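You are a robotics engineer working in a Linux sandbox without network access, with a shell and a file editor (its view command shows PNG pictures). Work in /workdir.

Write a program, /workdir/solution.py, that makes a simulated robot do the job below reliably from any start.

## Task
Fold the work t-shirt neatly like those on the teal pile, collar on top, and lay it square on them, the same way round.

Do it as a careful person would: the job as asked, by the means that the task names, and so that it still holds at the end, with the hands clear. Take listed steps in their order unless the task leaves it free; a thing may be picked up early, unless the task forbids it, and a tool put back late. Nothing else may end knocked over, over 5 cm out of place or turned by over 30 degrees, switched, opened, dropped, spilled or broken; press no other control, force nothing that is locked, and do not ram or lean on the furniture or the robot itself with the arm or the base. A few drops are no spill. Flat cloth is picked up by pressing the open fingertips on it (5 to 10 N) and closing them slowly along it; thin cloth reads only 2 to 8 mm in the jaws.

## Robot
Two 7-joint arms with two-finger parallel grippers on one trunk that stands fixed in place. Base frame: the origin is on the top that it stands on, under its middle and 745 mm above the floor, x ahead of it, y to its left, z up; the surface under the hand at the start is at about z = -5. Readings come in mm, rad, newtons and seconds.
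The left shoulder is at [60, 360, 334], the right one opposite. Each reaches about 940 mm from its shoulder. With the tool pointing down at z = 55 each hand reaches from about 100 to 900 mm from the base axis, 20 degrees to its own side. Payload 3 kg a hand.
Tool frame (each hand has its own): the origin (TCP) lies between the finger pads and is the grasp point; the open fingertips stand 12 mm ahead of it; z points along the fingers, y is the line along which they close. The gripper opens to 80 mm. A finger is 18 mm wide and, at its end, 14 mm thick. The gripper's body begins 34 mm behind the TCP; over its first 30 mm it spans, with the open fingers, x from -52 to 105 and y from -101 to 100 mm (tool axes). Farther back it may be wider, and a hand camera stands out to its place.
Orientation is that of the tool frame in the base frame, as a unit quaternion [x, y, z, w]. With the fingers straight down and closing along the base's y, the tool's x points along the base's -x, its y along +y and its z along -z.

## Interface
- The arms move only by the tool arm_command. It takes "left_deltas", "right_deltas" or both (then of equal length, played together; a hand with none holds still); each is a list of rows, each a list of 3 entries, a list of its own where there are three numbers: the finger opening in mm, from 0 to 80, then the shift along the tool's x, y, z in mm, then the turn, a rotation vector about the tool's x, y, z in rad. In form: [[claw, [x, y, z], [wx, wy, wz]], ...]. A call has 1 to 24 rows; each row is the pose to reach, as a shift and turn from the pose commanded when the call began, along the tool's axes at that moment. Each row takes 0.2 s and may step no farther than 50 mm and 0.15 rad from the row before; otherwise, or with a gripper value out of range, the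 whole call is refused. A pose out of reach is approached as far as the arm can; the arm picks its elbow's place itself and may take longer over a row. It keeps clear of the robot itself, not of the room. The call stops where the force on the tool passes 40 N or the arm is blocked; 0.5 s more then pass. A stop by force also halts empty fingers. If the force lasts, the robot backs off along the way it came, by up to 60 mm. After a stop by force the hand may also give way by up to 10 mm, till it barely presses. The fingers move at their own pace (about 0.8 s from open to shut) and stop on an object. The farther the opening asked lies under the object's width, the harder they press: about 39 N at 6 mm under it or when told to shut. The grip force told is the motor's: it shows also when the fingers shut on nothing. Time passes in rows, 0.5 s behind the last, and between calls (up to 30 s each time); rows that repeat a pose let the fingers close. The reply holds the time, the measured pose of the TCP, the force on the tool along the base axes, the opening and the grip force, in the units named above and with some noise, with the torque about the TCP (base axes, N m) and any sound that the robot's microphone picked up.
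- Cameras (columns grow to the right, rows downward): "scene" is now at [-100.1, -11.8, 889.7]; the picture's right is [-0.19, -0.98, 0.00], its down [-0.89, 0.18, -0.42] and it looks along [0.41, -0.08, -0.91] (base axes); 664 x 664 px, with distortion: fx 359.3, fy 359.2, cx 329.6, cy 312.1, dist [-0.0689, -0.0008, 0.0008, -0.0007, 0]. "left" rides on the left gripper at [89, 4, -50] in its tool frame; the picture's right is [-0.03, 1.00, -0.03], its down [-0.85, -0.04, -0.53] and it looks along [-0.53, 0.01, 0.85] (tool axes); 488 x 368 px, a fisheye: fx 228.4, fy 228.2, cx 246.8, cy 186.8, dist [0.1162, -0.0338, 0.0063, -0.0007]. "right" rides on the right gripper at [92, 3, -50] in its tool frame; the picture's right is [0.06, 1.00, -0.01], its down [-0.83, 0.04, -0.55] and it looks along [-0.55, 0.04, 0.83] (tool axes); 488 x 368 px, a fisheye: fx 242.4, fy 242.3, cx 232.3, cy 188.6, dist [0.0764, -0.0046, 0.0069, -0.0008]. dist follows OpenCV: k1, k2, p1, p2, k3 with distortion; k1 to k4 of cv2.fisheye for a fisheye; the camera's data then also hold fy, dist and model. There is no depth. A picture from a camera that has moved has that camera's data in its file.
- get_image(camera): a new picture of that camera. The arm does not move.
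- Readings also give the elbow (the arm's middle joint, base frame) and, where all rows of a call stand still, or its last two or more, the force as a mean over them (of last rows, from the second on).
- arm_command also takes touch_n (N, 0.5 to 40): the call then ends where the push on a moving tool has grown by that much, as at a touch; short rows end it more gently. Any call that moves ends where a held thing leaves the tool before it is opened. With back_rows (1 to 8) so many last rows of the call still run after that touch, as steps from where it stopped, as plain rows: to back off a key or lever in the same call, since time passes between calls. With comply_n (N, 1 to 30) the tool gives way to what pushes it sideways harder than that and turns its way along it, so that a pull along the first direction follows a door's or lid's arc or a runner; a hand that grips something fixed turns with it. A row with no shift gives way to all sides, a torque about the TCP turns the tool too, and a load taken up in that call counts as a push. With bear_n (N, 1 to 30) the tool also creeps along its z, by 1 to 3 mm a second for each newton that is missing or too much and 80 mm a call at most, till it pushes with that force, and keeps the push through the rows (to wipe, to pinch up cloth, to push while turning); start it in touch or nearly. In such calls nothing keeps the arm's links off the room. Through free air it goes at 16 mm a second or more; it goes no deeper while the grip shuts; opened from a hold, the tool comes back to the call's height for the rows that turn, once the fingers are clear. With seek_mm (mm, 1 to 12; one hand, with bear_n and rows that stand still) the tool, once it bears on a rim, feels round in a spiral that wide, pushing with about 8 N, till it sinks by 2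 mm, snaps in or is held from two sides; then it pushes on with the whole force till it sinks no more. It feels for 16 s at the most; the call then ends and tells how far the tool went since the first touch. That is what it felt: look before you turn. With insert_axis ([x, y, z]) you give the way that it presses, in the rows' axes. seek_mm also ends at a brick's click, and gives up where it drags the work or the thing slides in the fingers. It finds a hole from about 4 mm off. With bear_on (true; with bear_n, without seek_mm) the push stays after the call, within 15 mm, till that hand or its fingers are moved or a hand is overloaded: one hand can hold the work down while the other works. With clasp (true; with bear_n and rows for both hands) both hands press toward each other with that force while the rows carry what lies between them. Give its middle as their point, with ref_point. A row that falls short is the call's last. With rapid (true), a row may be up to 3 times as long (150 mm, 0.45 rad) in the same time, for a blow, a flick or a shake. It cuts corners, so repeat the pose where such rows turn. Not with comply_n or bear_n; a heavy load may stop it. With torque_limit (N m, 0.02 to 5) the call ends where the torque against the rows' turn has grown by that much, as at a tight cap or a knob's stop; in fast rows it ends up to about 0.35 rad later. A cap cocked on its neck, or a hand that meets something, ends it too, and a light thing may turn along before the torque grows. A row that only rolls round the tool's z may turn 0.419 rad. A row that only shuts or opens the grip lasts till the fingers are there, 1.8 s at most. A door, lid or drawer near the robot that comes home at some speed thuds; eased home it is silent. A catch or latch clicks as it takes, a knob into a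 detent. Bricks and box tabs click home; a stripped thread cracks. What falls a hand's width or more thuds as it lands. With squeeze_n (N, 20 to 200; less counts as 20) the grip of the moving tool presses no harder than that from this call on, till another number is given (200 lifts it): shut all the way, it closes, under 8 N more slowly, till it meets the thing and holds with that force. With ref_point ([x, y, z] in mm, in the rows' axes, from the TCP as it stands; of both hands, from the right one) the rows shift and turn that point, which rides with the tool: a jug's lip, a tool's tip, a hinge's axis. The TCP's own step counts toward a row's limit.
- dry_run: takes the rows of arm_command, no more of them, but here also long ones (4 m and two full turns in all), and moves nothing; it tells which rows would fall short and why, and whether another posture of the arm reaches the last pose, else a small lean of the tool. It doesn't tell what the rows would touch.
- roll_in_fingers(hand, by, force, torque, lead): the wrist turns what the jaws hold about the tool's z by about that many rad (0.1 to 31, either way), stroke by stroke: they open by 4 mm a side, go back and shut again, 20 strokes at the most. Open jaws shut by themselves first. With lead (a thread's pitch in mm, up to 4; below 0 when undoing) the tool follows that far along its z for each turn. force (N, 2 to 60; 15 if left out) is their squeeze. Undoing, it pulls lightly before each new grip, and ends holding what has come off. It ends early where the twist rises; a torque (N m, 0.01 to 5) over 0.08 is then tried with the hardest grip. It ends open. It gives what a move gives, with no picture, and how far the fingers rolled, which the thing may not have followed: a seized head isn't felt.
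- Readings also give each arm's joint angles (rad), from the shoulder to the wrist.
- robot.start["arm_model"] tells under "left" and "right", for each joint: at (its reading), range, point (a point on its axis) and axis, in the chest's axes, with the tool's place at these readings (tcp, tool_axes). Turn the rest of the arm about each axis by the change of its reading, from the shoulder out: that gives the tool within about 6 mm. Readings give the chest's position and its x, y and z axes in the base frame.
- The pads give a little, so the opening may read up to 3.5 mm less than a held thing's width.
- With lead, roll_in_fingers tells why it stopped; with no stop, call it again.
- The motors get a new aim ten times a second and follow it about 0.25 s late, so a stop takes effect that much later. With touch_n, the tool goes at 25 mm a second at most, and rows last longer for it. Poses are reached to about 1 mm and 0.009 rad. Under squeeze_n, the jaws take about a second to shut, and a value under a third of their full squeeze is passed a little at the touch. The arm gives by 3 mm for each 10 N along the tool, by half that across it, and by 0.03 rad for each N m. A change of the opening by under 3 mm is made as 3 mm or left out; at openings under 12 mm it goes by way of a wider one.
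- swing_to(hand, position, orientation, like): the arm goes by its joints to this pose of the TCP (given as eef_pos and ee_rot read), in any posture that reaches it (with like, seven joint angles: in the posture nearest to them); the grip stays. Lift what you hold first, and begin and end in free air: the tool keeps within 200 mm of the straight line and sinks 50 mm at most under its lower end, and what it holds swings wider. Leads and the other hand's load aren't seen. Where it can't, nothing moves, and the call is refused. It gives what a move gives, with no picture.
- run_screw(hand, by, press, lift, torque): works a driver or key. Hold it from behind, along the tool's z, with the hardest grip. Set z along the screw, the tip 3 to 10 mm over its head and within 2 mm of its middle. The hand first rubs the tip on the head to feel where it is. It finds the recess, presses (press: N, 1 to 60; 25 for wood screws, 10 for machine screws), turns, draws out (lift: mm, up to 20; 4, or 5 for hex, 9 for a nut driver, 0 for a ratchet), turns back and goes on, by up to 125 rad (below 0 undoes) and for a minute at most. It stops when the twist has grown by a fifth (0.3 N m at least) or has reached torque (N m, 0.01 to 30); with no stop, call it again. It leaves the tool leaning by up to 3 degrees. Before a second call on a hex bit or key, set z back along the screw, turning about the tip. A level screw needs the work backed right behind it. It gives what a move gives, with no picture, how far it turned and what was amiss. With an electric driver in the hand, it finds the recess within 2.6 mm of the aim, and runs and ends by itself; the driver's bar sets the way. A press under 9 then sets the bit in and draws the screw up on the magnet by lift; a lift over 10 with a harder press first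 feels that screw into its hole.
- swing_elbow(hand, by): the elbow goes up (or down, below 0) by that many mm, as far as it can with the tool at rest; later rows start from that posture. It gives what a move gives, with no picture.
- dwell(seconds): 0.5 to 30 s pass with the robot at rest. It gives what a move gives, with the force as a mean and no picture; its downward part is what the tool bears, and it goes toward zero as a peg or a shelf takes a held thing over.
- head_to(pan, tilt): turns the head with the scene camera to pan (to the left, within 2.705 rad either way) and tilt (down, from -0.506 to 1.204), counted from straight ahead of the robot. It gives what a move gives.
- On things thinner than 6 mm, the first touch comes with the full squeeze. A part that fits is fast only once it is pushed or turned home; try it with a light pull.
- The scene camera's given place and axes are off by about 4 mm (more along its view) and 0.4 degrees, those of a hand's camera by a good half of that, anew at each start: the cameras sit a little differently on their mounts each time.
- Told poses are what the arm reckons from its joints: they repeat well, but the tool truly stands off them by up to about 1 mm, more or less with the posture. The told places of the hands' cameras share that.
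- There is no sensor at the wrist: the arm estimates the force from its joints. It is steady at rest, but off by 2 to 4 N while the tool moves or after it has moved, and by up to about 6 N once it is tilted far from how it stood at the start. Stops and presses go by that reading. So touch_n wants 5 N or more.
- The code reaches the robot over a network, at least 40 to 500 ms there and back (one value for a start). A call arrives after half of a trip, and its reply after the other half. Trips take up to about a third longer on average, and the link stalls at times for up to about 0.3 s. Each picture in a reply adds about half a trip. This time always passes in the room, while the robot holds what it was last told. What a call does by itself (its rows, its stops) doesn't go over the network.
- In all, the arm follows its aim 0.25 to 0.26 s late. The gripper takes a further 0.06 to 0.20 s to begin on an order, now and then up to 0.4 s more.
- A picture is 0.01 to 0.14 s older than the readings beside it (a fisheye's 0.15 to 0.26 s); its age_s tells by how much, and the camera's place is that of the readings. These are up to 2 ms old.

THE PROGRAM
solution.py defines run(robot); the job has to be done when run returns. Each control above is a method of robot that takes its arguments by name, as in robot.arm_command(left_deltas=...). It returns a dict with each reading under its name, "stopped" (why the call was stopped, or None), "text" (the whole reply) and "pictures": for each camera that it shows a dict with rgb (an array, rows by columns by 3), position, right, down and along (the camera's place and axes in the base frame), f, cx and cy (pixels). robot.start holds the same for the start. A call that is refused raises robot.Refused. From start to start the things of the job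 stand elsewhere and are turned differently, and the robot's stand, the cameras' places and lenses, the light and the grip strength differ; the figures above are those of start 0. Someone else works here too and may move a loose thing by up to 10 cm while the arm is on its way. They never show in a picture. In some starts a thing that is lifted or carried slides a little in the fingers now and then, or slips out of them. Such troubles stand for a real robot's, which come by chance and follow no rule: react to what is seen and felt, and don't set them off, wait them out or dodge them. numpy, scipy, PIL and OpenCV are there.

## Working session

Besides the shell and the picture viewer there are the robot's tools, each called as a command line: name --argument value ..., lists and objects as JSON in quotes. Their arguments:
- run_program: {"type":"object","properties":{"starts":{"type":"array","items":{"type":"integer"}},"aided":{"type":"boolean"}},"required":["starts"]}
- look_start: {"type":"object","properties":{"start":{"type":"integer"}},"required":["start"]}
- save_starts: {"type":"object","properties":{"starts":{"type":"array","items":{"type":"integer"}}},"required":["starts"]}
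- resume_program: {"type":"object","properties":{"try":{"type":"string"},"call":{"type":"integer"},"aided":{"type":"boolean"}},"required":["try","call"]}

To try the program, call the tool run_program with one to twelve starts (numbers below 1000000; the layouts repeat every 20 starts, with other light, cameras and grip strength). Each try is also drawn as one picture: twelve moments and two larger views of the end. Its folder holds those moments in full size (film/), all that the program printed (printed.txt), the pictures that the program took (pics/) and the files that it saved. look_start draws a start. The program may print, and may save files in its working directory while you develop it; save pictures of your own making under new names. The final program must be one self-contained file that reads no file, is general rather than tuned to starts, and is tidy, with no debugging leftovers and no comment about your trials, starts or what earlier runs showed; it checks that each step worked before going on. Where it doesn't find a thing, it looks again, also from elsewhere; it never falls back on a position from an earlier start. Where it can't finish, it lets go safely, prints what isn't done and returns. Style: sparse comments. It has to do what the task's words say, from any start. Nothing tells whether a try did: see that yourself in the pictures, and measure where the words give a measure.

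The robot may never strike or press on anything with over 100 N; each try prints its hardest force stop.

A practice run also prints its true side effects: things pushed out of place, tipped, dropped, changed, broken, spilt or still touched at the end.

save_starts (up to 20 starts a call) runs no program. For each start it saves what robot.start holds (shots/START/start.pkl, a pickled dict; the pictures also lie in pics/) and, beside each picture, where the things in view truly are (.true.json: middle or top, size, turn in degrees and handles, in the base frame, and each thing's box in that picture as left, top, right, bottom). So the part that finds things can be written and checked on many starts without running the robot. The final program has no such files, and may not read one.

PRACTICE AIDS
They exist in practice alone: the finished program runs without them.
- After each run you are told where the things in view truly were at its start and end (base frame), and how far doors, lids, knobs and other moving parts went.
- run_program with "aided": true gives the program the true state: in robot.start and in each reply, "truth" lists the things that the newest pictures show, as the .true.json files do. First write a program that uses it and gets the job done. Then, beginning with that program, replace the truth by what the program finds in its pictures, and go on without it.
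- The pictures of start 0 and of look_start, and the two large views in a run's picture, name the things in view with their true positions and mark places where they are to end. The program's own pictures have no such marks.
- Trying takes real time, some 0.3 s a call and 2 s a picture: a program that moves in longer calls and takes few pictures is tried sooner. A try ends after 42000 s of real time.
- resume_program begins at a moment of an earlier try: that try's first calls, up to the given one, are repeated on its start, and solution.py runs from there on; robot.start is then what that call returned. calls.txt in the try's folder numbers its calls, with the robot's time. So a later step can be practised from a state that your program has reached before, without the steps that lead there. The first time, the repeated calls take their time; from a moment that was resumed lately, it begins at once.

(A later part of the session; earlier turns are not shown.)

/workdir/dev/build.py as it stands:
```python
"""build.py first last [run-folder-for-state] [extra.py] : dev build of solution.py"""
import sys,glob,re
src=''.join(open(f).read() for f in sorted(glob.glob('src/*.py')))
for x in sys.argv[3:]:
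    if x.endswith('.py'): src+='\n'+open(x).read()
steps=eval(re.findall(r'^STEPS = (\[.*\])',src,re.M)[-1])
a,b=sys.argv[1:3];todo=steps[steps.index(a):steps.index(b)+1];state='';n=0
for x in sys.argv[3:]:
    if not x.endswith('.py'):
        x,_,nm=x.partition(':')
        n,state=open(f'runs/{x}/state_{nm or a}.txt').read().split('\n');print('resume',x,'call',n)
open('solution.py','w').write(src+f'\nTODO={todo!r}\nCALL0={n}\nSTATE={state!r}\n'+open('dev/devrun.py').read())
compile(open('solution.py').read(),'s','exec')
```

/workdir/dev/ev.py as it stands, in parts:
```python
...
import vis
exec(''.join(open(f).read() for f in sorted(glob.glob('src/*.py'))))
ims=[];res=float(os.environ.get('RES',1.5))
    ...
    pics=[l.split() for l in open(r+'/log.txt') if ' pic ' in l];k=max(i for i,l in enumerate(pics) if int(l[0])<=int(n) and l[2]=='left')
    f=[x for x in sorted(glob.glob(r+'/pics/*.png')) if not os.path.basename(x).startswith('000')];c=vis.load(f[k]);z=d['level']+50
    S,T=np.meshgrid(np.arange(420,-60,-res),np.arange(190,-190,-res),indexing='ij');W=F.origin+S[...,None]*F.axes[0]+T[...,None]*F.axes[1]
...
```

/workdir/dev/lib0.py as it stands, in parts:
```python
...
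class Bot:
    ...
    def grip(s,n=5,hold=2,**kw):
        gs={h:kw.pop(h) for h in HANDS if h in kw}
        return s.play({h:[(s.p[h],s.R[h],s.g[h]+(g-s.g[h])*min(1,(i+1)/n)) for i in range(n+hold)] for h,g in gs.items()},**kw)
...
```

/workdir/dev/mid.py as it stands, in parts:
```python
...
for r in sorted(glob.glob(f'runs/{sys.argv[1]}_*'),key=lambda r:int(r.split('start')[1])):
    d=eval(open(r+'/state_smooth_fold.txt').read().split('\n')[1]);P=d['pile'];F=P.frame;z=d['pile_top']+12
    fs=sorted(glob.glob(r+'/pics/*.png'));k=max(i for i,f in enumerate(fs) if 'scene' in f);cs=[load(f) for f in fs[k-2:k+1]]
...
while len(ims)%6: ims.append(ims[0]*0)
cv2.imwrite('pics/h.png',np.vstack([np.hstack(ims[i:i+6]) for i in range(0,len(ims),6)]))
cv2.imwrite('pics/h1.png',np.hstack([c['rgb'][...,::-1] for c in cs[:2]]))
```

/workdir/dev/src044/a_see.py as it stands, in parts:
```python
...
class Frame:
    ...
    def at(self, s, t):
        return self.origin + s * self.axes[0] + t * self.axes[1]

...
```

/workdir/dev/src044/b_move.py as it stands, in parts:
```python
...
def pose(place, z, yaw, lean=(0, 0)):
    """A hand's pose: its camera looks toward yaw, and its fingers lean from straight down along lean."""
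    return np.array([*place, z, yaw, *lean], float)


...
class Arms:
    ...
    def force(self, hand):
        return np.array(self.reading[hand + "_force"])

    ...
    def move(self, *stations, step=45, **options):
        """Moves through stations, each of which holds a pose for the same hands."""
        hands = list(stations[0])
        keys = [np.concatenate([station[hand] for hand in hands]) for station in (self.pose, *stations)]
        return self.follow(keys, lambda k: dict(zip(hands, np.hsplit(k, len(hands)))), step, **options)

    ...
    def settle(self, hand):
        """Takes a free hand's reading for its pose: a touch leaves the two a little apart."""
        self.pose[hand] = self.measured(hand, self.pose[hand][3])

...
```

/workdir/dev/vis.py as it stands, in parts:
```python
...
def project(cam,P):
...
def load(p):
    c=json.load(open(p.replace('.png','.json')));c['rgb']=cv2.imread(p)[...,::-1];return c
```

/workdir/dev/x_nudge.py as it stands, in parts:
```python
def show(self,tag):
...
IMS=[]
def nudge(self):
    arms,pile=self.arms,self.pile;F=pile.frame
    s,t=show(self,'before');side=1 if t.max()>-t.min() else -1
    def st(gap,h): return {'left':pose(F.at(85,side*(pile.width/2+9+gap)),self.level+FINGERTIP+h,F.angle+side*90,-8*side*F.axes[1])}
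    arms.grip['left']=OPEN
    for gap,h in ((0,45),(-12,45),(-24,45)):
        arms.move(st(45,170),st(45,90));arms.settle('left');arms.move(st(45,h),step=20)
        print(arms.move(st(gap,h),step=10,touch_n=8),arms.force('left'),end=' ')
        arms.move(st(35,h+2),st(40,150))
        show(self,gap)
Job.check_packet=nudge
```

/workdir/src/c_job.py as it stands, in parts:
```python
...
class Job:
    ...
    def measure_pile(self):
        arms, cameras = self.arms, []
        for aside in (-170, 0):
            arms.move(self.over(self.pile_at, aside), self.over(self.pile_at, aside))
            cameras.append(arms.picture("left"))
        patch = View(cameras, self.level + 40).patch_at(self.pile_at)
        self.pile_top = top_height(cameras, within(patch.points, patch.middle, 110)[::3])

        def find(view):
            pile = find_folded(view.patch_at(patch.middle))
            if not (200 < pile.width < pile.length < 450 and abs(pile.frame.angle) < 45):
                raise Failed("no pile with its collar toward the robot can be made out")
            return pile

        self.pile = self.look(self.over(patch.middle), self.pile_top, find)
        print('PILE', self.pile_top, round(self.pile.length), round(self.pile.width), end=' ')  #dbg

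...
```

View /workdir/pics/t.png

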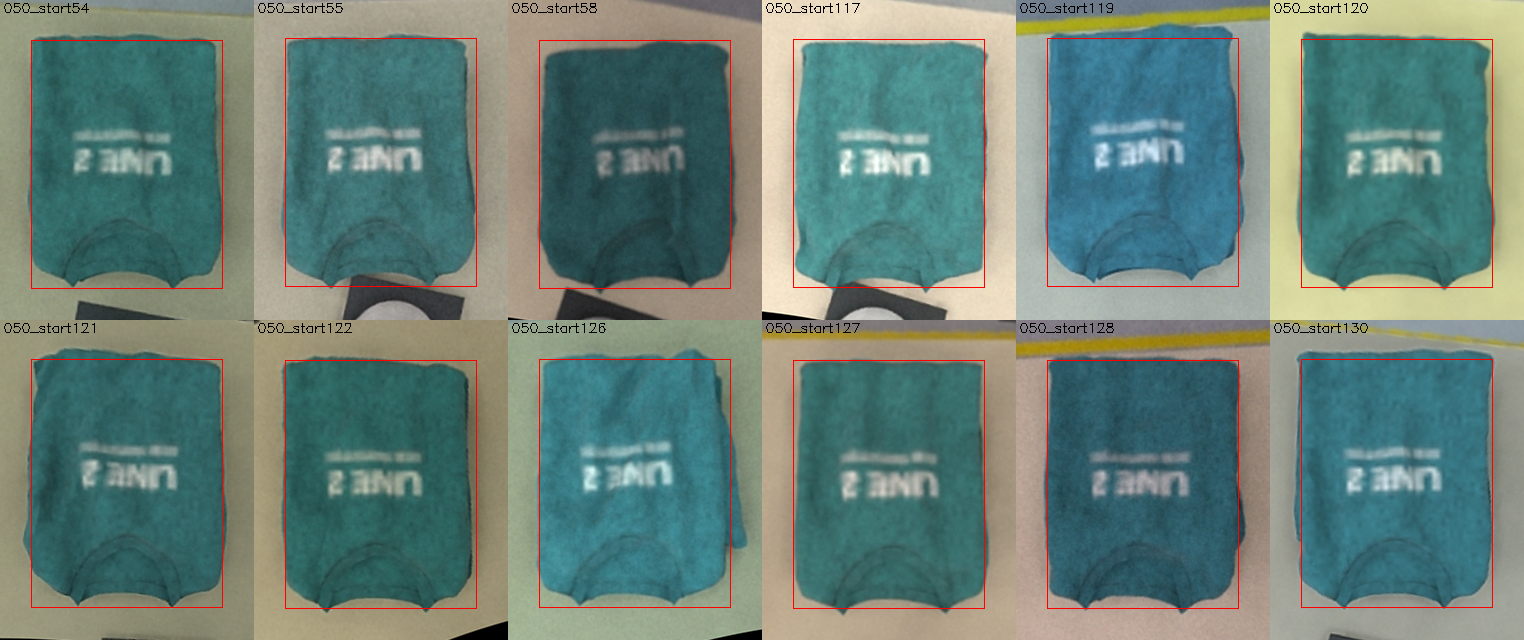

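```bash
cd /workdir && cat > dev/stages.py <<'E'
import sys,glob,os;sys.path[:0]=['dev']
import vis
exec(''.join(open(f).read() for f in sorted(glob.glob('src/*.py'))))
rows=[];res=1.5
for a in sys.argv[1:]:
    r='runs/'+a;d=eval(open(r+'/state_smooth_fold.txt').read().split('\n')[1]);P=d['pile'];F=P.frame;z=d['level']+50
    fs=sorted(glob.glob(r+'/pics/*.png'));k=max(i for i,f in enumerate(fs) if 'scene' in f)
    c=vis.load(fs[k]);Z,T=np.meshgrid(np.arange(470,-10,-1.5),np.arange(180,-180,-1.5),indexing='ij')
    u,v,_=project(c,np.dstack([0*Z+400,T-10,Z]));ims=[cv2.remap(np.ascontiguousarray(c['rgb'][...,::-1]),u,v,cv2.INTER_CUBIC),cv2.resize(cv2.imread(fs[k+1]),(424,320))]
    for f in fs[k+2:-1]:
        c=vis.load(f);S,T=np.meshgrid(np.arange(420,-60,-res),np.arange(190,-190,-res),indexing='ij');W=F.origin+S[...,None]*F.axes[0]+T[...,None]*F.axes[1]
        u,v,_=project(c,np.dstack([W,0*S+z]));im=cv2.remap(np.ascontiguousarray(c['rgb'][...,::-1]),u,v,cv2.INTER_CUBIC)
        px=lambda s,t:(int((190-t)/res),int((420-s)/res));m=P.length/2;cv2.rectangle(im,px(m+186,143),px(m-186,-143),(0,0,255),1);ims.append(im)
    im=np.hstack(ims);cv2.putText(im,a,(3,12),0,.45,(0,255,255));rows.append(np.pad(im,((0,0),(0,1430-im.shape[1]),(0,0))));print(a,d.get('aside'),d['apart'],d['pile_top']-d['level'])
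cv2.imwrite('pics/h.png',np.vstack(rows))
E
python dev/stages.py 050_start126 050_start119 050_start121; grep -h "dry" runs/050_start128/log.txt | tail -n 2; grep -A3 "dry" runs/050_start117/log.txt | grep -v "^[0-9]* \(arm\|pic\|swi\)" | cut -c1-200 | tail
```

```text
74 dry every row is in reach
78 dry left hand would fall short: row 1, 2, 3, 4 (row 1: the arm would meet the other arm; short by 190.0 mm and 1.588 rad; another posture of the arm reach
16 dry every row is in reach
--
49 dry every row is in reach
--
61 dry every row is in reach
[lay_on_pile @62 t103]
--
77 dry every row is in reach
81 dry left hand would fall short: row 1, 2, 3, 4 (row 1: the arm would meet the robot's body; short by 204.0 mm and 1.676 rad; another posture of the arm re
84 dry every row is in reachTraceback (most recent call last):
  File "/workdir/dev/stages.py", line 14, in <module>
    im=np.hstack(ims);cv2.putText(im,a,(3,12),0,.45,(0,255,255));rows.append(np.pad(im,((0,0),(0,1430-im.shape[1]),(0,0))));print(a,d.get('aside'),d['apart'],d['pile_top']-d['level'])
                                                                             ~~~~~~^^^^^^^^^^^^^^^^^^^^^^^^^^^^^^^^^^^^^^^
    pad_width = _as_pairs(pad_width, array.ndim, as_index=True)
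    raise ValueError("index can't contain negative values")
ValueError: index can't contain negative values
```

View /workdir/pics/h.png

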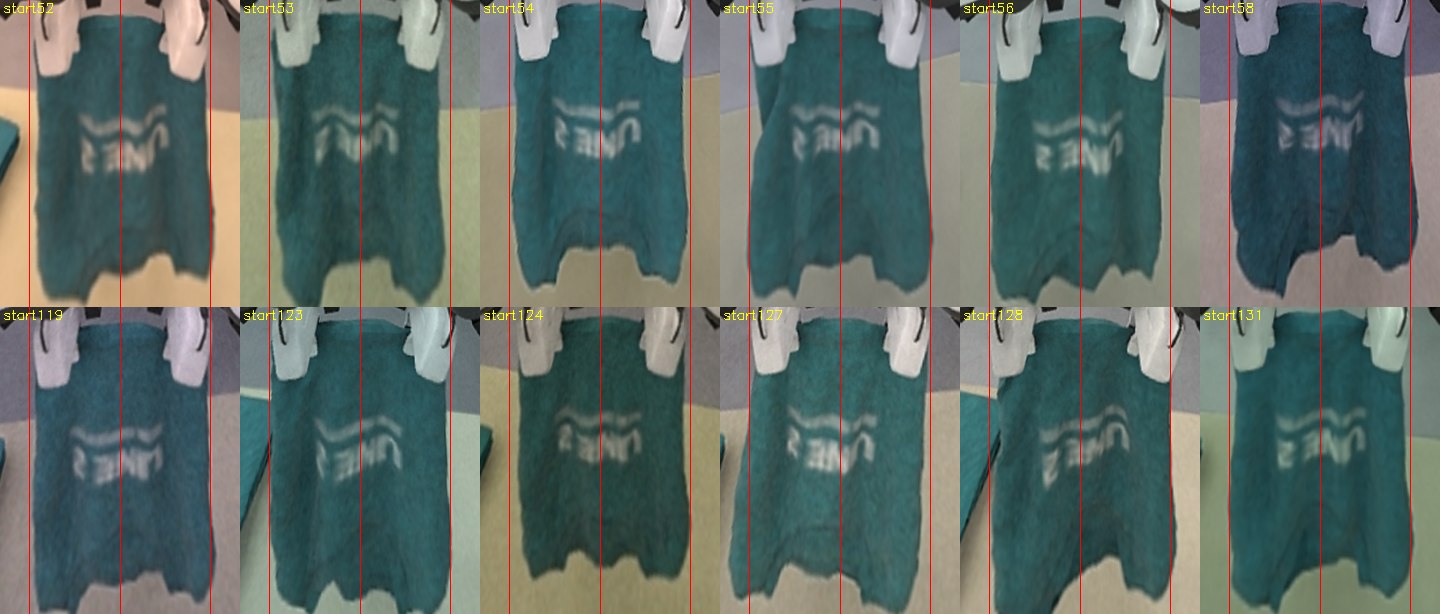

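```bash
cd /workdir && sed -i 's/1430-im/1440-im/' dev/stages.py && python dev/stages.py 050_start126 050_start119 050_start121; python dev/strip2.py 050_start126 050_start119 050_start121 >/dev/null; cp pics/h.png pics/h1.png;  python dev/stages.py 050_start126 050_start119 050_start121 >/dev/null; sed -n '/hang_by_middle/,/smooth_fold/p' runs/050_start126/log.txt | sed 's/ q\[[^]]*\]//g' | cut -c1-190
```

```text
[hang_by_middle @44 t79]
45 swi  t 82.1  | l [541.2, 414.4, 441.2] F[-0.1, -1.7, -1.3] o75.7 g0.0 | r [348.7, -141.9, 215.9] F[-1.0, -0.8, 2.2] o76.1 g0.1
46 swi  t 86.5  | l [687.4, -198.5, 216.6] F[0.7, -0.5, 1.4] o75.7 g0.1 | r [349.2, -142.1, 216.0] F[-1.1, -0.8, 2.3] o76.1 g0.1
47 dry every row is in reach
48 arm  t 88.8  | l [588.4, -181.4, 79.1] F[-0.2, -0.7, -1.1] o75.7 g0.1 | r [447.5, -159.1, 78.4] F[-0.8, 1.0, 0.6] o76.1 g0.1
49 arm  t 91.0  | l [589.1, -181.7, 33.5] F[-0.2, -0.3, 0.2] o75.7 g0.1 | r [447.8, -158.5, 34.0] F[0.2, 1.2, -0.3] o76.1 g0.0
50 arm  t 91.9  | l [588.8, -182.1, 21.1] F[-0.9, 0.2, 0.3] o75.7 g0.0 | r [447.6, -158.6, 22.0] F[-1.9, 0.3, 1.5] o76.1 g0.1
51 arm  t 93.7 stopped in row 5 (left hand): the force on the tool changed  | l [589.7, -182.4, 15.5] F[-0.7, 1.3, 2.6] o75.7 g0.1 | r [447.6, -158.5, 22.2] F[-1.9, 0.2, 1.4] o76.1 g0.1
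52 arm  t 95.4 stopped in row 5 (right hand): the force on the tool changed | l [589.2, -182.3, 16.0] F[0.2, 0.6, 1.4] o75.7 g0.1 | r [447.7, -158.4, 16.6] F[-1.8, 0.4, 3.1] o76.1 g0.0
53 arm  t 96.3  | l [589.6, -182.5, 15.1] F[-1.3, 1.4, 5.0] o75.7 g0.4 | r [447.7, -158.4, 16.1] F[-2.2, -0.6, 6.6] o76.1 g0.1
54 arm  t 100.2  | l [590.0, -183.1, 15.7] F[-2.1, 0.4, 5.5] o7.4 g24.7 | r [447.1, -158.2, 16.0] F[-0.1, 1.9, 8.7] o6.0 g25.1
55 arm  t 103.4  | l [592.5, -182.4, 395.1] F[1.2, 0.3, -0.3] o7.1 g23.8 | r [445.0, -157.1, 395.9] F[-0.8, 0.3, -1.6] o6.0 g25.4
[open_pleats @55 t103]
56 arm  t 106.9  | l [418.3, 65.2, 425.6] F[-0.6, 0.3, -0.8] o6.9 g22.7 | r [422.2, -84.7, 424.5] F[-1.0, 0.4, -0.7] o6.0 g25.0
57 dwe  t 108.1  | l [418.5, 64.8, 425.2] F[-0.5, 0.3, -1.1] o6.9 g23.2 | r [421.9, -84.8, 424.6] F[-1.2, 0.2, -0.7] o6.0 g25.2
58 pic scene
59 dry every row is in reach
60 arm  t 109.8  | l [418.5, 64.7, 425.1] F[1.0, -0.4, -0.8] o6.9 g23.0 | r [420.9, -84.7, 425.1] F[0.6, 1.0, -0.3] o6.0 g25.0
[lay_on_pile @60 t110]
61 arm  t 115.0  | l [381.6, 528.8, 425.6] F[1.0, -0.9, -0.3] o6.9 g23.1 | r [339.3, 387.3, 425.9] F[0.4, 0.1, 0.1] o6.0 g25.4
62 pic left
63 arm  t 120.7  | l [677.6, 429.9, 103.0] F[-0.4, -0.6, -2.1] o6.9 g22.6 | r [631.6, 286.1, 101.3] F[-0.2, -0.4, 0.1] o6.0 g24.5
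64 arm  t 122.0  | l [677.5, 430.2, 103.2] F[-0.4, -0.4, -2.0] o39.8 g0.1 | r [632.5, 286.5, 100.8] F[0.5, 0.4, -0.8] o39.8 g0.1
65 arm  t 123.4  | l [677.9, 430.1, 183.7] F[0.9, -0.9, 0.2] o39.8 g0.0 | r [622.5, 257.2, 171.2] F[0.2, 0.6, 1.4] o39.8 g0.1
66 arm  t 126.3  | l [677.7, 429.9, 183.3] F[0.8, 0.8, 0.4] o39.8 g0.1 | r [500.4, -149.7, 279.0] F[-1.0, 0.6, 0.7] o39.8 g0.0
[smooth_fold @66 t126]Traceback (most recent call last):
  File "/workdir/dev/stages.py", line 14, in <module>
    im=np.hstack(ims);cv2.putText(im,a,(3,12),0,.45,(0,255,255));rows.append(np.pad(im,((0,0),(0,1440-im.shape[1]),(0,0))));print(a,d.get('aside'),d['apart'],d['pile_top']-d['level'])
                                                                             ~~~~~~^^^^^^^^^^^^^^^^^^^^^^^^^^^^^^^^^^^^^^^
    pad_width = _as_pairs(pad_width, array.ndim, as_index=True)
    raise ValueError("index can't contain negative values")
ValueError: index can't contain negative values
Traceback (most recent call last):
  File "/workdir/dev/stages.py", line 14, in <module>
    im=np.hstack(ims);cv2.putText(im,a,(3,12),0,.45,(0,255,255));rows.append(np.pad(im,((0,0),(0,1440-im.shape[1]),(0,0))));print(a,d.get('aside'),d['apart'],d['pile_top']-d['level'])
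                                                                             ~~~~~~^^^^^^^^^^^^^^^^^^^^^^^^^^^^^^^^^^^^^^^
ValueError: index can't contain negative values
```

View /workdir/pics/h.png

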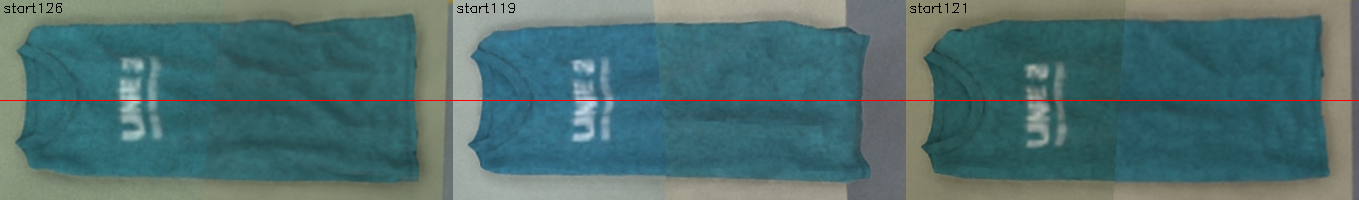

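View /workdir/pics/h1.png

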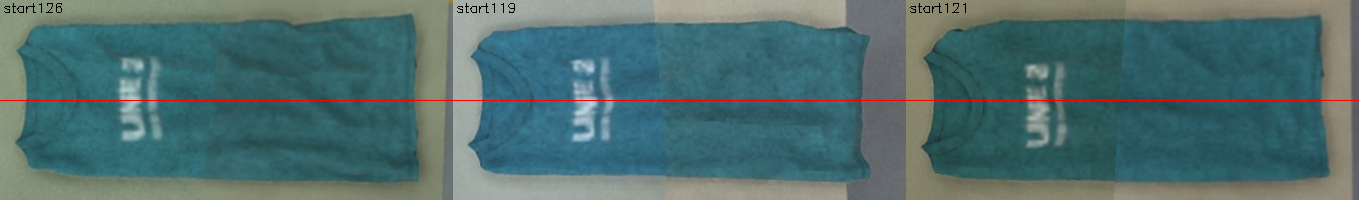

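```bash
cd /workdir && sed -i 's/im=np.hstack(ims);/im=np.hstack(ims)[:,:1440].copy();/; s/fs\[k+2:-1\]/fs[k+2:-2]/' dev/stages.py && python dev/stages.py 050_start126 050_start119 050_start121
```

```text
050_start126 1.75 {'left': 9.43753691784953, 'right': 14.692082372394985} 33.1
050_start119 0.8500000000000001 {'left': 9.652501315270213, 'right': 10.288864951633851} 33.45
050_start121 2.2 {'left': 11.0, 'right': 18.0} 31.35
```

View /workdir/pics/h.png

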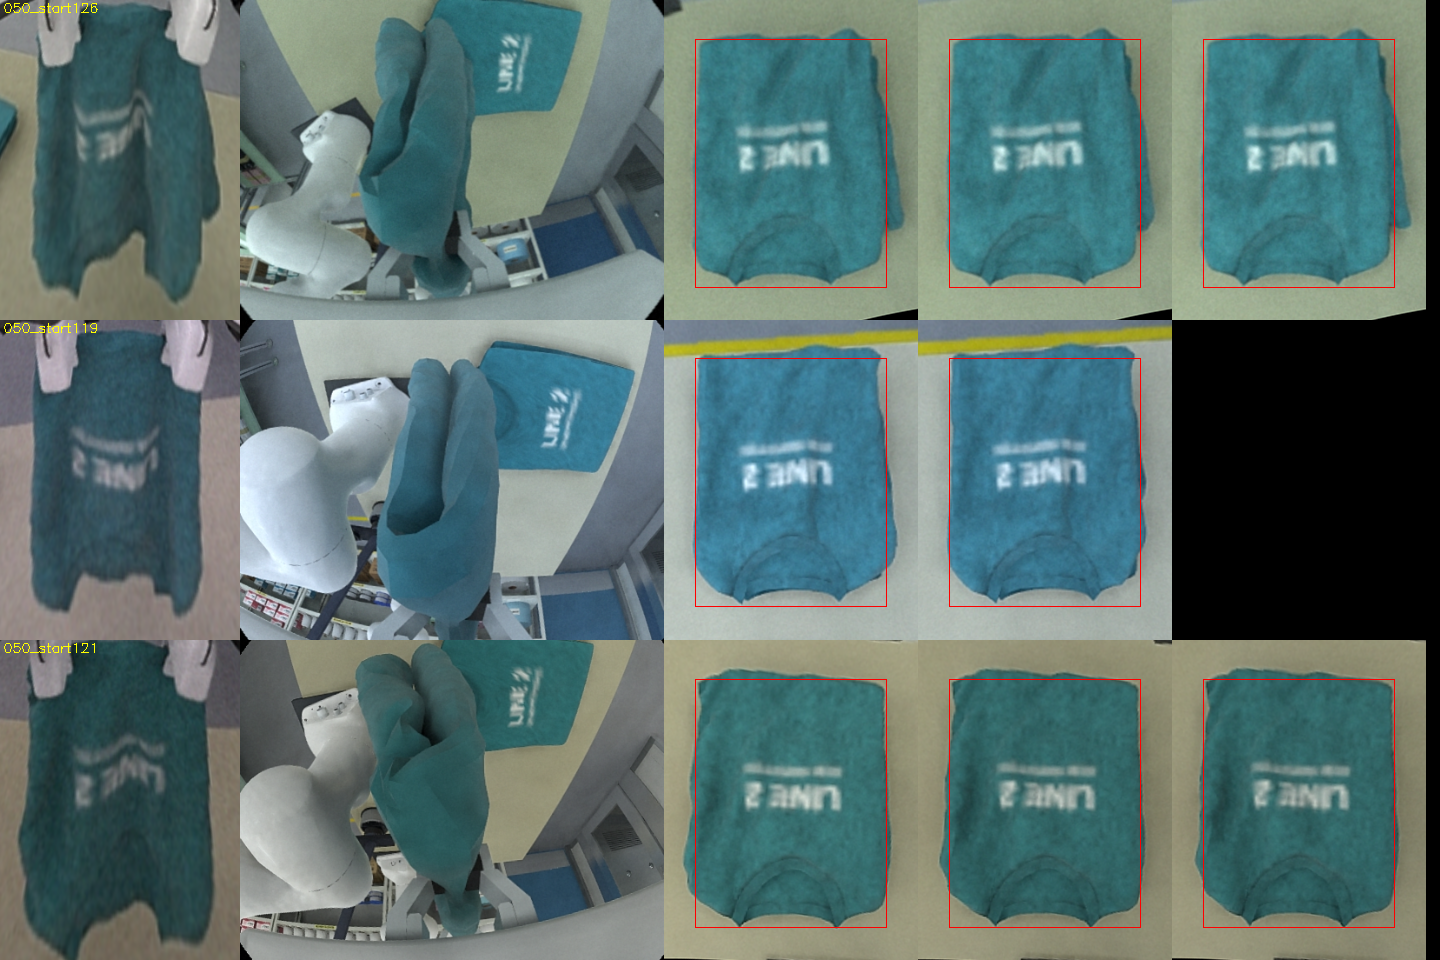

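```bash
cd /workdir && python - <<'E'
s=open('dev/x_nudge.py').read()
s=s[:s.index('def nudge')]+'''def nudge(self):
    arms,pile=self.arms,self.pile;F=pile.frame
    s,t=show(self,'before');side=1 if t.max()>-t.min() else -1;q=np.median(s[side*t>(side*t).max()-8])
    def st(gap,h): return {'left':pose(F.at(q,side*(pile.width/2+13+gap)),self.level+15+h,F.angle+side*90,-20*side*F.axes[1])}
    arms.grip['left']=40.
    for gap in (-8,-20):
        arms.move(st(45,170),st(45,90));arms.settle('left')
        print(arms.move(st(45,14),st(12,14),st(11,36),st(5,43),st(gap,44),step=10,touch_n=8),arms.force('left'),end=' ')
        arms.move(st(35,50),st(40,150))
        show(self,gap)
Job.square_up=nudge
'''
open('dev/x_nudge2.py','w').write(s)
E
python dev/build.py square_up square_up 050_start126 dev/x_nudge2.py
```

```text
resume 050_start126 call 72
```

resume_program --try "050_start126" --call 72 --aided true

```text
start 126: the program ran to its end; ended at 190 s after 16 calls; force stops 0; side effects: staff pile was pushed out of place; picture: runs/051_start126/film.png
truly, at the start (base frame, mm): work t-shirt middle [380.0, -57.0, 8.0], its own corners (two of the hem, then the upper outer ends) [[639.0, -251.0, -1.0], [656.0, 211.0, 11.0], [254.0, 255.0, 11.0], [256.0, -414.0, 4.0]], the middle of its top edge [149.0, -84.0, -1.0], 72% lying open; folded work t-shirt middle [545.0, 485.0, 27.0], turned 73.0 degrees; folded work t-shirt middle [544.0, 499.0, 6.0], turned 70.0 degrees
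truly, at the end (base frame, mm): work t-shirt middle [546.0, 400.0, 50.0], its own corners (two of the hem, then the upper outer ends) [[380.0, 304.0, 60.0], [435.0, 515.0, 41.0], [472.0, 435.0, 49.0], [447.0, 421.0, 47.0]], the middle of its top edge [369.0, 469.0, 38.0], 29% lying open; folded work t-shirt middle [522.0, 404.0, 27.0], turned 72.0 degrees; folded work t-shirt middle [521.0, 416.0, 6.0], turned 69.0 degrees
before 12.0 [(-133, 143), (-166, 144), (-161, 144), (-154, 145), (-129, 137)] [77]
False [-0.4 -2.3 -1.1] -8 12.0 [(-133, 143), (-151, 144), (-161, 144), (-157, 145), (-129, 137)] [77]
False [-0.5 -0.4 -0.4] -20 12.0 [(-133, 143), (-141, 144), (-148, 144), (-149, 145), (-129, 137)] [79]
[(79, 0.29)] END 87 189.3 wall 120
```

View /workdir/runs/051_start126/sheet.png

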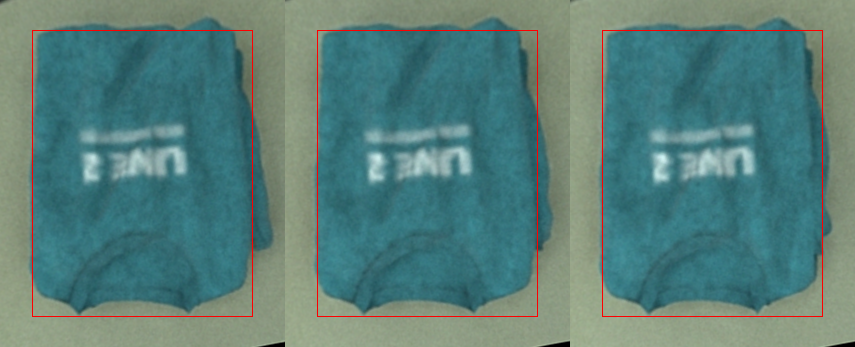

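```bash
cd /workdir && wc -l src/*.py && cat src/c_job.py
```

```text
  321 src/a_see.py
  209 src/b_move.py
  382 src/c_job.py
  912 total


# ---------------------------------------------------------------- the job

PARKED = {"left": pose((600, 300), 400, 0), "right": pose((600, -300), 400, 0)}


class Job:
    def __init__(self, robot):
        self.robot, self.arms = robot, Arms(robot)
        self.level = -5.0  # of the table, till the fingers have felt it
        self.home = None  # the pile's own place, once it is to be drawn closer

    def look(self, station, z, find):
        """Applies find to what the hands see from the station, or else from higher up and aside."""
        for offset in ([0, 0, 0], [0, 0, 60], [-30, 50, 60]):
            poses = {hand: p + [*offset, 0, 0, 0] for hand, p in station.items()}
            self.arms.move(poses, poses)
            try:
                return find(View([self.arms.picture(hand) for hand in poses], z))
            except Failed as trouble:
                why = trouble
                print('AGAIN', why, end=' ')  #dbg
        raise why

    def over(self, place, aside=0):
        return {"left": eye_pose(place + [-50, aside], self.level + 520, 0, 18)}

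    def survey(self):
        for pan in (None, 0.2, -0.1):
            if pan is not None:
                self.arms.move(PARKED)
                self.robot.head_to(pan=pan, tilt=1.1)
            view = View([self.arms.picture("scene")], self.level + 5)
            patches = view.patches()
            try:
                if len(patches) < 2:
                    raise Failed("the shirt and the pile are not both in view")
                self.spread, self.table = find_spread_shirt(patches[0]), find_table(view, patches[0])
                self.pile_at = patches[1].middle
                return
            except Failed as trouble:
                why = trouble
                print('AGAIN', why, end=' ')  #dbg
        raise why

    def measure_pile(self):
        arms, cameras = self.arms, []
        for aside in (-170, 0):
            arms.move(self.over(self.pile_at, aside), self.over(self.pile_at, aside))
            cameras.append(arms.picture("left"))
        patch = View(cameras, self.level + 40).patch_at(self.pile_at)
        self.pile_top = top_height(cameras, within(patch.points, patch.middle, 110)[::3])

        def find(view):
            pile = find_folded(view.patch_at(patch.middle))
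            if not (200 < pile.width < pile.length < 450 and abs(pile.frame.angle) < 45):
                raise Failed("no pile with its collar toward the robot can be made out")
            return pile

        self.pile = self.look(self.over(patch.middle), self.pile_top, find)
        print('PILE', self.pile_top, round(self.pile.length), round(self.pile.width), end=' ')  #dbg

    def approach_fold_line(self):
        """Brings the hands over the ends of the right fold line. Tells whether the shirt still lies there."""
        arms, spread = self.arms, self.spread
        yaw = spread.frame.angle - 8
        arms.swing("right", pose((600, -250), 280, yaw), 0.15)
        arms.move({"left": pose((430, 60), 320, yaw)})
        view, shoulder, hem, corner = self.look(
            {"left": eye_pose(spread.frame.at(20, -20), self.level + 310, yaw),
             "right": eye_pose(spread.hem_right + [-60, 0], self.level + 320, yaw, 6)},
            self.level + 4, lambda view: (view, *find_fold_line(view, spread, self.pile.width / 2 - 14)))
        self.table = Frame(self.table.origin + corner - spread.hem_right, self.table.angle)
        self.spots = spots = {hand: pose(end.origin, self.level + 3, end.angle)
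                              for hand, end in zip(HANDS, (shoulder, hem))}
        for lean in range(0, 40, 6):  # away from the right arm's base
            spots["left"][4:] = -lean * shoulder.axes[0]
            if arms.reaches(*(with_level_jaws(raised(spots, height)) for height in (150, 120, 75, 40, 5))):
                break
        print('LEAN', lean, end=' ')  #dbg
        arms.hover(spots, 150, 90)
        return not View([arms.picture("left")], self.level + 4).differs_from(view)

    def pinch_fold_line(self):
        arms = self.arms
        for _ in range(3):
            if self.approach_fold_line():
                break
            print('MOVED', end=' ')  #dbg
            arms.move(raised(arms.pose, 100), {"left": pose((430, 60), 320, 0), "right": pose((600, -250), 280, 0)})
            self.survey()
        else:
            raise Failed("the shirt does not stay where it was seen")
        arms.pinch(self.spots, margin=14, thickness=3.15)
        self.level = np.mean([arms.reading[hand + "_eef_pos"][2] for hand in HANDS]) - FINGERTIP - 3.5

    def hang_by_fold_line(self):
        """Lifts the shirt so that its right side falls behind it, turns it along the table and pulls it taut."""
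        arms = self.arms
        left, right = (self.spots[hand][:2] for hand in HANDS)

        def line(middle, height, angle, length):
            return {hand: pose(middle + side * length / 2 * unit(angle), self.level + height, angle)
                    for hand, side in zip(HANDS, (-1, 1))}

        angle, length = self.table.angle - 90, norm(right - left)
        middle = self.table.at(-300, 370)
        arms.carry(line((left + right) / 2 + [40, 0], 150, heading(right - left) - 12, length + 25),
                   line(middle + [60, 0], 400, angle / 2, length + 70),
                   line(middle, 550, angle, length + 140), step=38)
        for self.span in np.arange(length + 165, length + 300, 12):
            taut = line(middle, 550, angle, self.span)
            arms.carry(taut, taut)
            if (arms.force("left") - arms.force("right"))[:2] @ unit(angle) / 2 > 4:
                return
        raise Failed("the shirt does not come taut between the hands")

    def within_reach(self):
        """Where the pile has to lie for the right hand to reach over it, clear of the left arm's base."""
        pile = self.pile
        room = max(-pile.frame.of(LEFT_BASE_CORNERS)[:, 0].max() - 30, 0)
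        for aside in range(0, 300, 5):
            turn = -np.degrees(min(aside / 1000, 2 * room / (pile.width + aside)))
            goal = pile.moved(pile.middle + aside * unit(pile.frame.angle - 90 + turn / 2), pile.frame.angle + turn)
            if norm(goal.frame.at(pile.length - 35, -65) - SHOULDER["right"][:2]) < 875:
                return goal
        raise Failed("the pile is too far from the right hand")

    def choose_bench(self):
        """The far right corner of the strip to be laid: in reach of both hands and clear of the pile."""
        table, goal = self.table, self.within_reach()
        free = table.of([goal.frame.at(s, -goal.width / 2) for s in (0, goal.length)])[:, 1].min()
        t = np.clip(free - self.span - 75, -50, 80)
        left, right = (table.of(SHOULDER[hand][:2]) for hand in HANDS)
        s = left[0] + 50 + np.sqrt(max(750 ** 2 - (left[1] - t - self.span / 2) ** 2, 0))
        return Frame(table.at(np.clip(np.clip(s, right[0] + 515, right[0] + 570), -130, -30), t), table.angle)

    def lay_strip(self):
        """Lays the left side down going away, and the front over it coming back."""
        self.bench = bench = self.choose_bench()
        arms = self.arms

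        def track(t, inward, width, droop):
            path = [(-240, 515, 0, 0), (-240, 510, 0, 0), (-235, 500, 0, 0), (-75, 375, 0, 0),
                    (0, width + 38 - droop, 0, 0), (0, width + 12 - droop, 0, 0), (-60, width - 38 - droop, 2.5, 0),
                    (82 - width, 90 - droop / 3, 5, 10), (22 - width, 26, 10, 18), (5 - width, 80, 0, 10)]
            return [pose(bench.at(s, t + inward * slack), self.level + height, bench.angle - 90, lean * bench.axes[0])
                    for s, height, slack, lean in path]

        # Narrower than the pile: the folds open a little when the strip hangs.
        tracks = track(self.span, -1, self.pile.width - 28, 0), track(0, 1, self.pile.width - 24, 15)
        *stations, clear = (dict(zip(HANDS, poses)) for poses in zip(*tracks))
        arms.carry(*stations, step=25)
        arms.set_grip(34)
        arms.move(clear)
        arms.grip = {hand: WIDE for hand in HANDS}

    def check_strip(self):
        bench, pile = self.bench, self.pile

        def find(view):
            patch = view.patch_at(bench.at(-pile.width / 2, self.span / 2))
            strip = find_folded(patch, bench.angle - 90)
            neck = strip.frame.of(np.mean(find_neck(patch, strip.frame.origin, 130), 0))
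            if abs(strip.width - pile.width) > 40 or strip.length < 0.9 * self.span or abs(neck[1]) > 35:
                raise Failed("the shirt's sides are not folded in evenly")
            s, t = strip.frame.of(patch.edge).T
            print('STRIP', [(round(t[abs(s - q) < 6].min()), round(t[abs(s - q) < 6].max())) for q in (70, 360, 620)], round(neck[1]), end=' ')  #dbg
            fold = pile.length + 12
            left, right = (np.median(crossing(t[side], s[side], fold, 25)) for side in (t > 0, t < 0))
            return patch, Frame(strip.frame.at(fold, (left + right) / 2), strip.frame.angle), left - right

        self.strip, self.fold, width = self.look(
            {"left": eye_pose(bench.at(-pile.width / 2, self.span - 70), self.level + 420, bench.angle - 90),
             "right": eye_pose(bench.at(-170, 110), self.level + 420, bench.angle)}, self.level + 8, find)
        self.span = width - 2 * 60  # far enough in to hold the folded-in sides as well

    def find_pile(self):
        """Looks for the pile where it is expected."""
        pile = self.pile

        def find(view):
            seen = find_folded(view.without(self.strip).patch_at(pile.middle), pile.frame.angle)
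            if abs(seen.length - pile.length) > 45 or abs(seen.width - pile.width) > 45:
                raise Failed("the pile cannot be made out")
            return pile.moved(seen.middle, seen.frame.angle)

        self.pile = self.look(self.over(pile.middle), self.pile_top, find)

    def push_pile(self, goal):
        """Pushes the lowest shirt by its side with both fingertips, which also steer it."""
        arms, pile = self.arms, self.pile
        side = np.sign(pile.frame.of(goal.middle)[1])

        def station(frame, gap, z):
            return {"left": pose(frame.at(pile.length / 2, -side * (pile.width / 2 + 20 + gap)),
                                 z, frame.angle - side * 90, 27 * side * frame.axes[1])}

        arms.grip["left"] = WIDE
        arms.move(*(station(pile.frame, 35, self.level + height) for height in (190, 100)))
        arms.settle("left")
        if not arms.move(station(pile.frame, 35, self.level + 30), station(pile.frame, 25, self.level + 23),
                         step=15, touch_n=15):
            z = arms.feel("left", 14) + 2.5
            print('FELT', round(z - 2.5 - self.level, 1), arms.force('left')[2], end=' ')  #dbg
            arms.move(station(pile.frame, 25, z + 3))
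            arms.settle("left")
            arms.move(station(pile.frame, 12, z), station(goal.frame, -2, z), step=15, touch_n=20)
            print(round(arms.reading['left_eef_pos'][2] - z, 1), arms.force('left').round(), end=' ')  #dbg
            self.pile = goal
        clear = {"left": arms.pose["left"] + np.r_[-side * 30 * goal.frame.axes[1], 8, 0, 0, 0]}
        arms.move(clear, raised(clear, 160))

    def slide_pile(self, goal):
        for pushes_left in range(5, -1, -1):
            print('OFF', (goal.frame.of(self.pile.middle) - goal.frame.of(goal.middle)).round(), end=' ')  #dbg
            if abs(goal.frame.of(self.pile.middle)[1]) < 22:
                return
            if pushes_left:
                self.push_pile(goal)
                self.find_pile()
        raise Failed("the pile does not slide as it is pushed")

    def draw_pile(self):
        self.find_pile()
        self.home = self.pile
        self.slide_pile(self.within_reach())

    def across(self, frame, s, height, wider=0, splay=0):
        """The hands side by side on a line across the frame, leaning apart so that their wrists keep clear."""
        return {hand: pose(frame.at(s, side * (self.span + wider) / 2), self.level + height, frame.angle - side * 90,
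                           side * (splay * frame.axes[0] - self.apart[hand] * frame.axes[1]))
                for hand, side in zip(HANDS, (1, -1))}

    def hang_by_middle(self):
        arms, fold = self.arms, self.fold
        self.apart = {"left": 11, "right": 18}
        lost_to_reach = 11 + with_level_jaws(self.across(fold, 0, 8))["left"][4:] @ fold.axes[1]
        self.apart["right"] += np.clip(0.7 * lost_to_reach, 0, 8)
        above = self.across(fold, 0, 220, wider=200)
        arms.swing("right", above["right"], 0.3)
        arms.swing("left", above["left"], 0.7)
        while self.apart["right"] < 25 and not arms.reaches(
                *(with_level_jaws(self.across(fold, 0, height, wider=-20)) for height in (80, 15))):
            self.apart["right"] += 3
        print('APART', round(self.apart['right']), end=' ')  #dbg
        arms.hover(self.across(fold, 0, 8), 75)
        arms.pinch(self.across(fold, 0, 8), margin=5, thickness=5.3)
        self.span += 8  # taut, so that the front hangs flat
        arms.carry(self.across(fold, 0, 60, splay=3), self.across(fold, 0, 400, splay=6), step=35)
        self.strip = None

    def laying_path(self, wider=0):
        frame, length, _ = self.pile
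        aim = Frame(frame.at(3, self.aside), frame.angle - np.degrees(self.aside / length))
        return [self.across(aim, s, self.pile_top - self.level + height, wider)
                for s, height in ((60, length + 75), (0, length + 50), (-14, length + 33), (13, length - 7),
                                  (length - 131, 145), (length - 38, 75))]

    def open_pleats(self):
        """Shows the shirt to the head, and rolls each hand outward by as much as it hangs too narrow under it."""
        arms, ahead = self.arms, Frame((420, -10), 0)
        arms.carry(self.across(ahead, 0, 430), step=35)
        self.robot.dwell(seconds=0.5)
        view = View([arms.picture("scene")], self.level + 80)
        s, t = ahead.of(view.GRID[view.cloth]).T
        ends = t[(np.abs(s + 25) < 50) & (np.abs(t) < 185)]
        if not len(ends):
            raise Failed("the shirt does not hang down from the hands")
        self.aside = 4 - 0.45 * np.clip((ends.max() + ends.min()) / 2, -25, 25)
        rolls = np.clip((self.pile.width / 2 + 8 - np.array([ends.max(), -ends.min()])) / 2.2, 0, [5, 9])
        apart = self.apart
        for share in (1, 0.75, 0.5, 0.25, 0):  # this brings the wrists closer together
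            self.apart = {hand: apart[hand] - share * roll for hand, roll in zip(HANDS, rolls)}
            if arms.reaches(self.across(ahead, 0, 430, wider=-10), *self.laying_path(wider=-10)):
                break
        print('ROLL', rolls.round(), share, end=' ')  #dbg
        arms.carry(self.across(ahead, 0, 430))

    def lay_on_pile(self):
        """Sets the hanging ends down at the pile's collar and draws the fold to its far edge."""
        arms = self.arms
        arms.carry(*self.laying_path()[:2], step=35)
        seen = find_by_far_end(View([arms.picture("left")], self.pile_top), self.pile)
        if norm(seen.middle - self.pile.middle) > 22:
            print('PILE MOVED', end=' ')  #dbg
            self.pile = seen
        arms.carry(*self.laying_path()[1:], step=25)
        arms.set_grip(40)
        arms.move({"left": arms.pose["left"] + [0, 0, 80, 0, 0, 0],
                   "right": arms.pose["right"] + [-10, -30, 70, 0, 0, 0]})
        arms.move({"right": pose((500, -150), 280, 30)})

    def smooth_fold(self):
        """Strokes down what the fingers left standing at the fold."""
        arms, frame = self.arms, self.pile.frame
        self.pile_top += 15
        for t in (65, -65):
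            above, *stroke = ({"left": pose(frame.at(self.pile.length + s, t), self.pile_top + height, frame.angle)}
                              for s, height in ((-110, 75), (-85, 39), (0, 25)))
            arms.move(raised(above, 40), above)
            arms.move(*stroke, step=15, touch_n=8)
            arms.move({"left": raised(arms.pose, 90)["left"]})

    def tuck_in(self, side, s, depth):
        """Nudges a side of the laid shirt inward, with the fingertips just above the pile."""
        arms, (frame, length, width) = self.arms, self.pile
        s = np.clip(s, 75, length - 60)
        high, above, beside, inside, back = (
            {"left": pose(frame.at(s, side * (width / 2 + 9 + gap)), self.pile_top + height,
                          frame.angle + side * 90, -8 * side * frame.axes[1])}
            for gap, height in ((45, 140), (45, 60), (45, 10), (-depth, 10), (35, 12)))
        arms.grip["left"] = OPEN
        print('TUCK', side, round(s), end=' ')  #dbg
        if arms.reaches(high, above, beside, inside):
            arms.move(high, above)
            arms.settle("left")
            arms.move(beside, inside, step=15, touch_n=10)
            print(arms.force('left').round(), end=' ')  #dbg
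            arms.move(back, high)

    def square_up(self):
        pile = self.pile

        def find(view):
            patch = view.patch_at(pile.middle)
            neck = np.mean(find_neck(patch, pile.frame.origin, 130), 0)
            return *pile.frame.of(patch.outline).T, pile.frame.of(neck)[1]

        s, t, neck = self.look(self.over(pile.middle), self.pile_top, find)
        for allowed, depth in ((13, 14), (18, 21)):
            bulges = [side for side in (1, -1) if (side * t).max() > pile.width / 2 + allowed]
            for side in bulges:
                self.tuck_in(side, np.median(s[side * t > (side * t).max() - 4]), depth)
            if bulges:
                s, t, neck = self.look(self.over(pile.middle), self.pile_top, find)
        off = max(-s.min(), s.max() - pile.length, np.abs(t).max() - pile.width / 2)
        print('BEYOND', round(off), round(neck), end=' ')  #dbg
        if off > 25 or abs(neck) > 30:
            raise Failed(f"it lies {off:.0f} mm over the pile's edges, its collar {abs(neck):.0f} mm off the middle")

    def return_pile(self):
        if self.home is not None:
            self.slide_pile(self.home)

    def let_go(self):
        """Lowers whatever the hands hold, opens them and lifts them clear."""
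        arms = self.arms
        holding = [hand for hand in HANDS if arms.holds(hand)]
        if holding:
            drop = min(arms.pose[hand][2] for hand in HANDS) - self.pile_top - 70
            with suppress(Failed):
                arms.move(raised(arms.pose, -max(drop, 0)), touch_n=10)
        arms.set_grip(OPEN)
        arms.move({hand: p + [0, 0, np.clip(self.level + 160 - p[2], 0, None), 0, 0, 0]
                   for hand, p in arms.pose.items()})
        arms.move(PARKED)


def run(robot):
    job = Job(robot)

    def attempt(what, *steps):
        try:
            for step in steps:
                step()
        except (Failed, robot.Refused) as trouble:
            print(f"Not done: {what}: {trouble}")
            with suppress(Failed, robot.Refused):
                job.let_go()
            return False
        return True

    if attempt("folding the shirt and laying it on the pile", job.survey, job.measure_pile, job.pinch_fold_line,
               job.hang_by_fold_line, job.lay_strip, job.check_strip):
        attempt("folding the shirt in half and laying it square on the pile", job.draw_pile, job.hang_by_middle,
                job.open_pleats, job.lay_on_pile, job.smooth_fold, job.square_up)
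        attempt("sliding the pile back to its place", job.return_pile)


STEPS = ["survey", "measure_pile", "pinch_fold_line", "hang_by_fold_line", "lay_strip", "check_strip", "draw_pile", "hang_by_middle", "open_pleats", "lay_on_pile", "smooth_fold", "square_up", "return_pile", "side_views"]  #dbg
```

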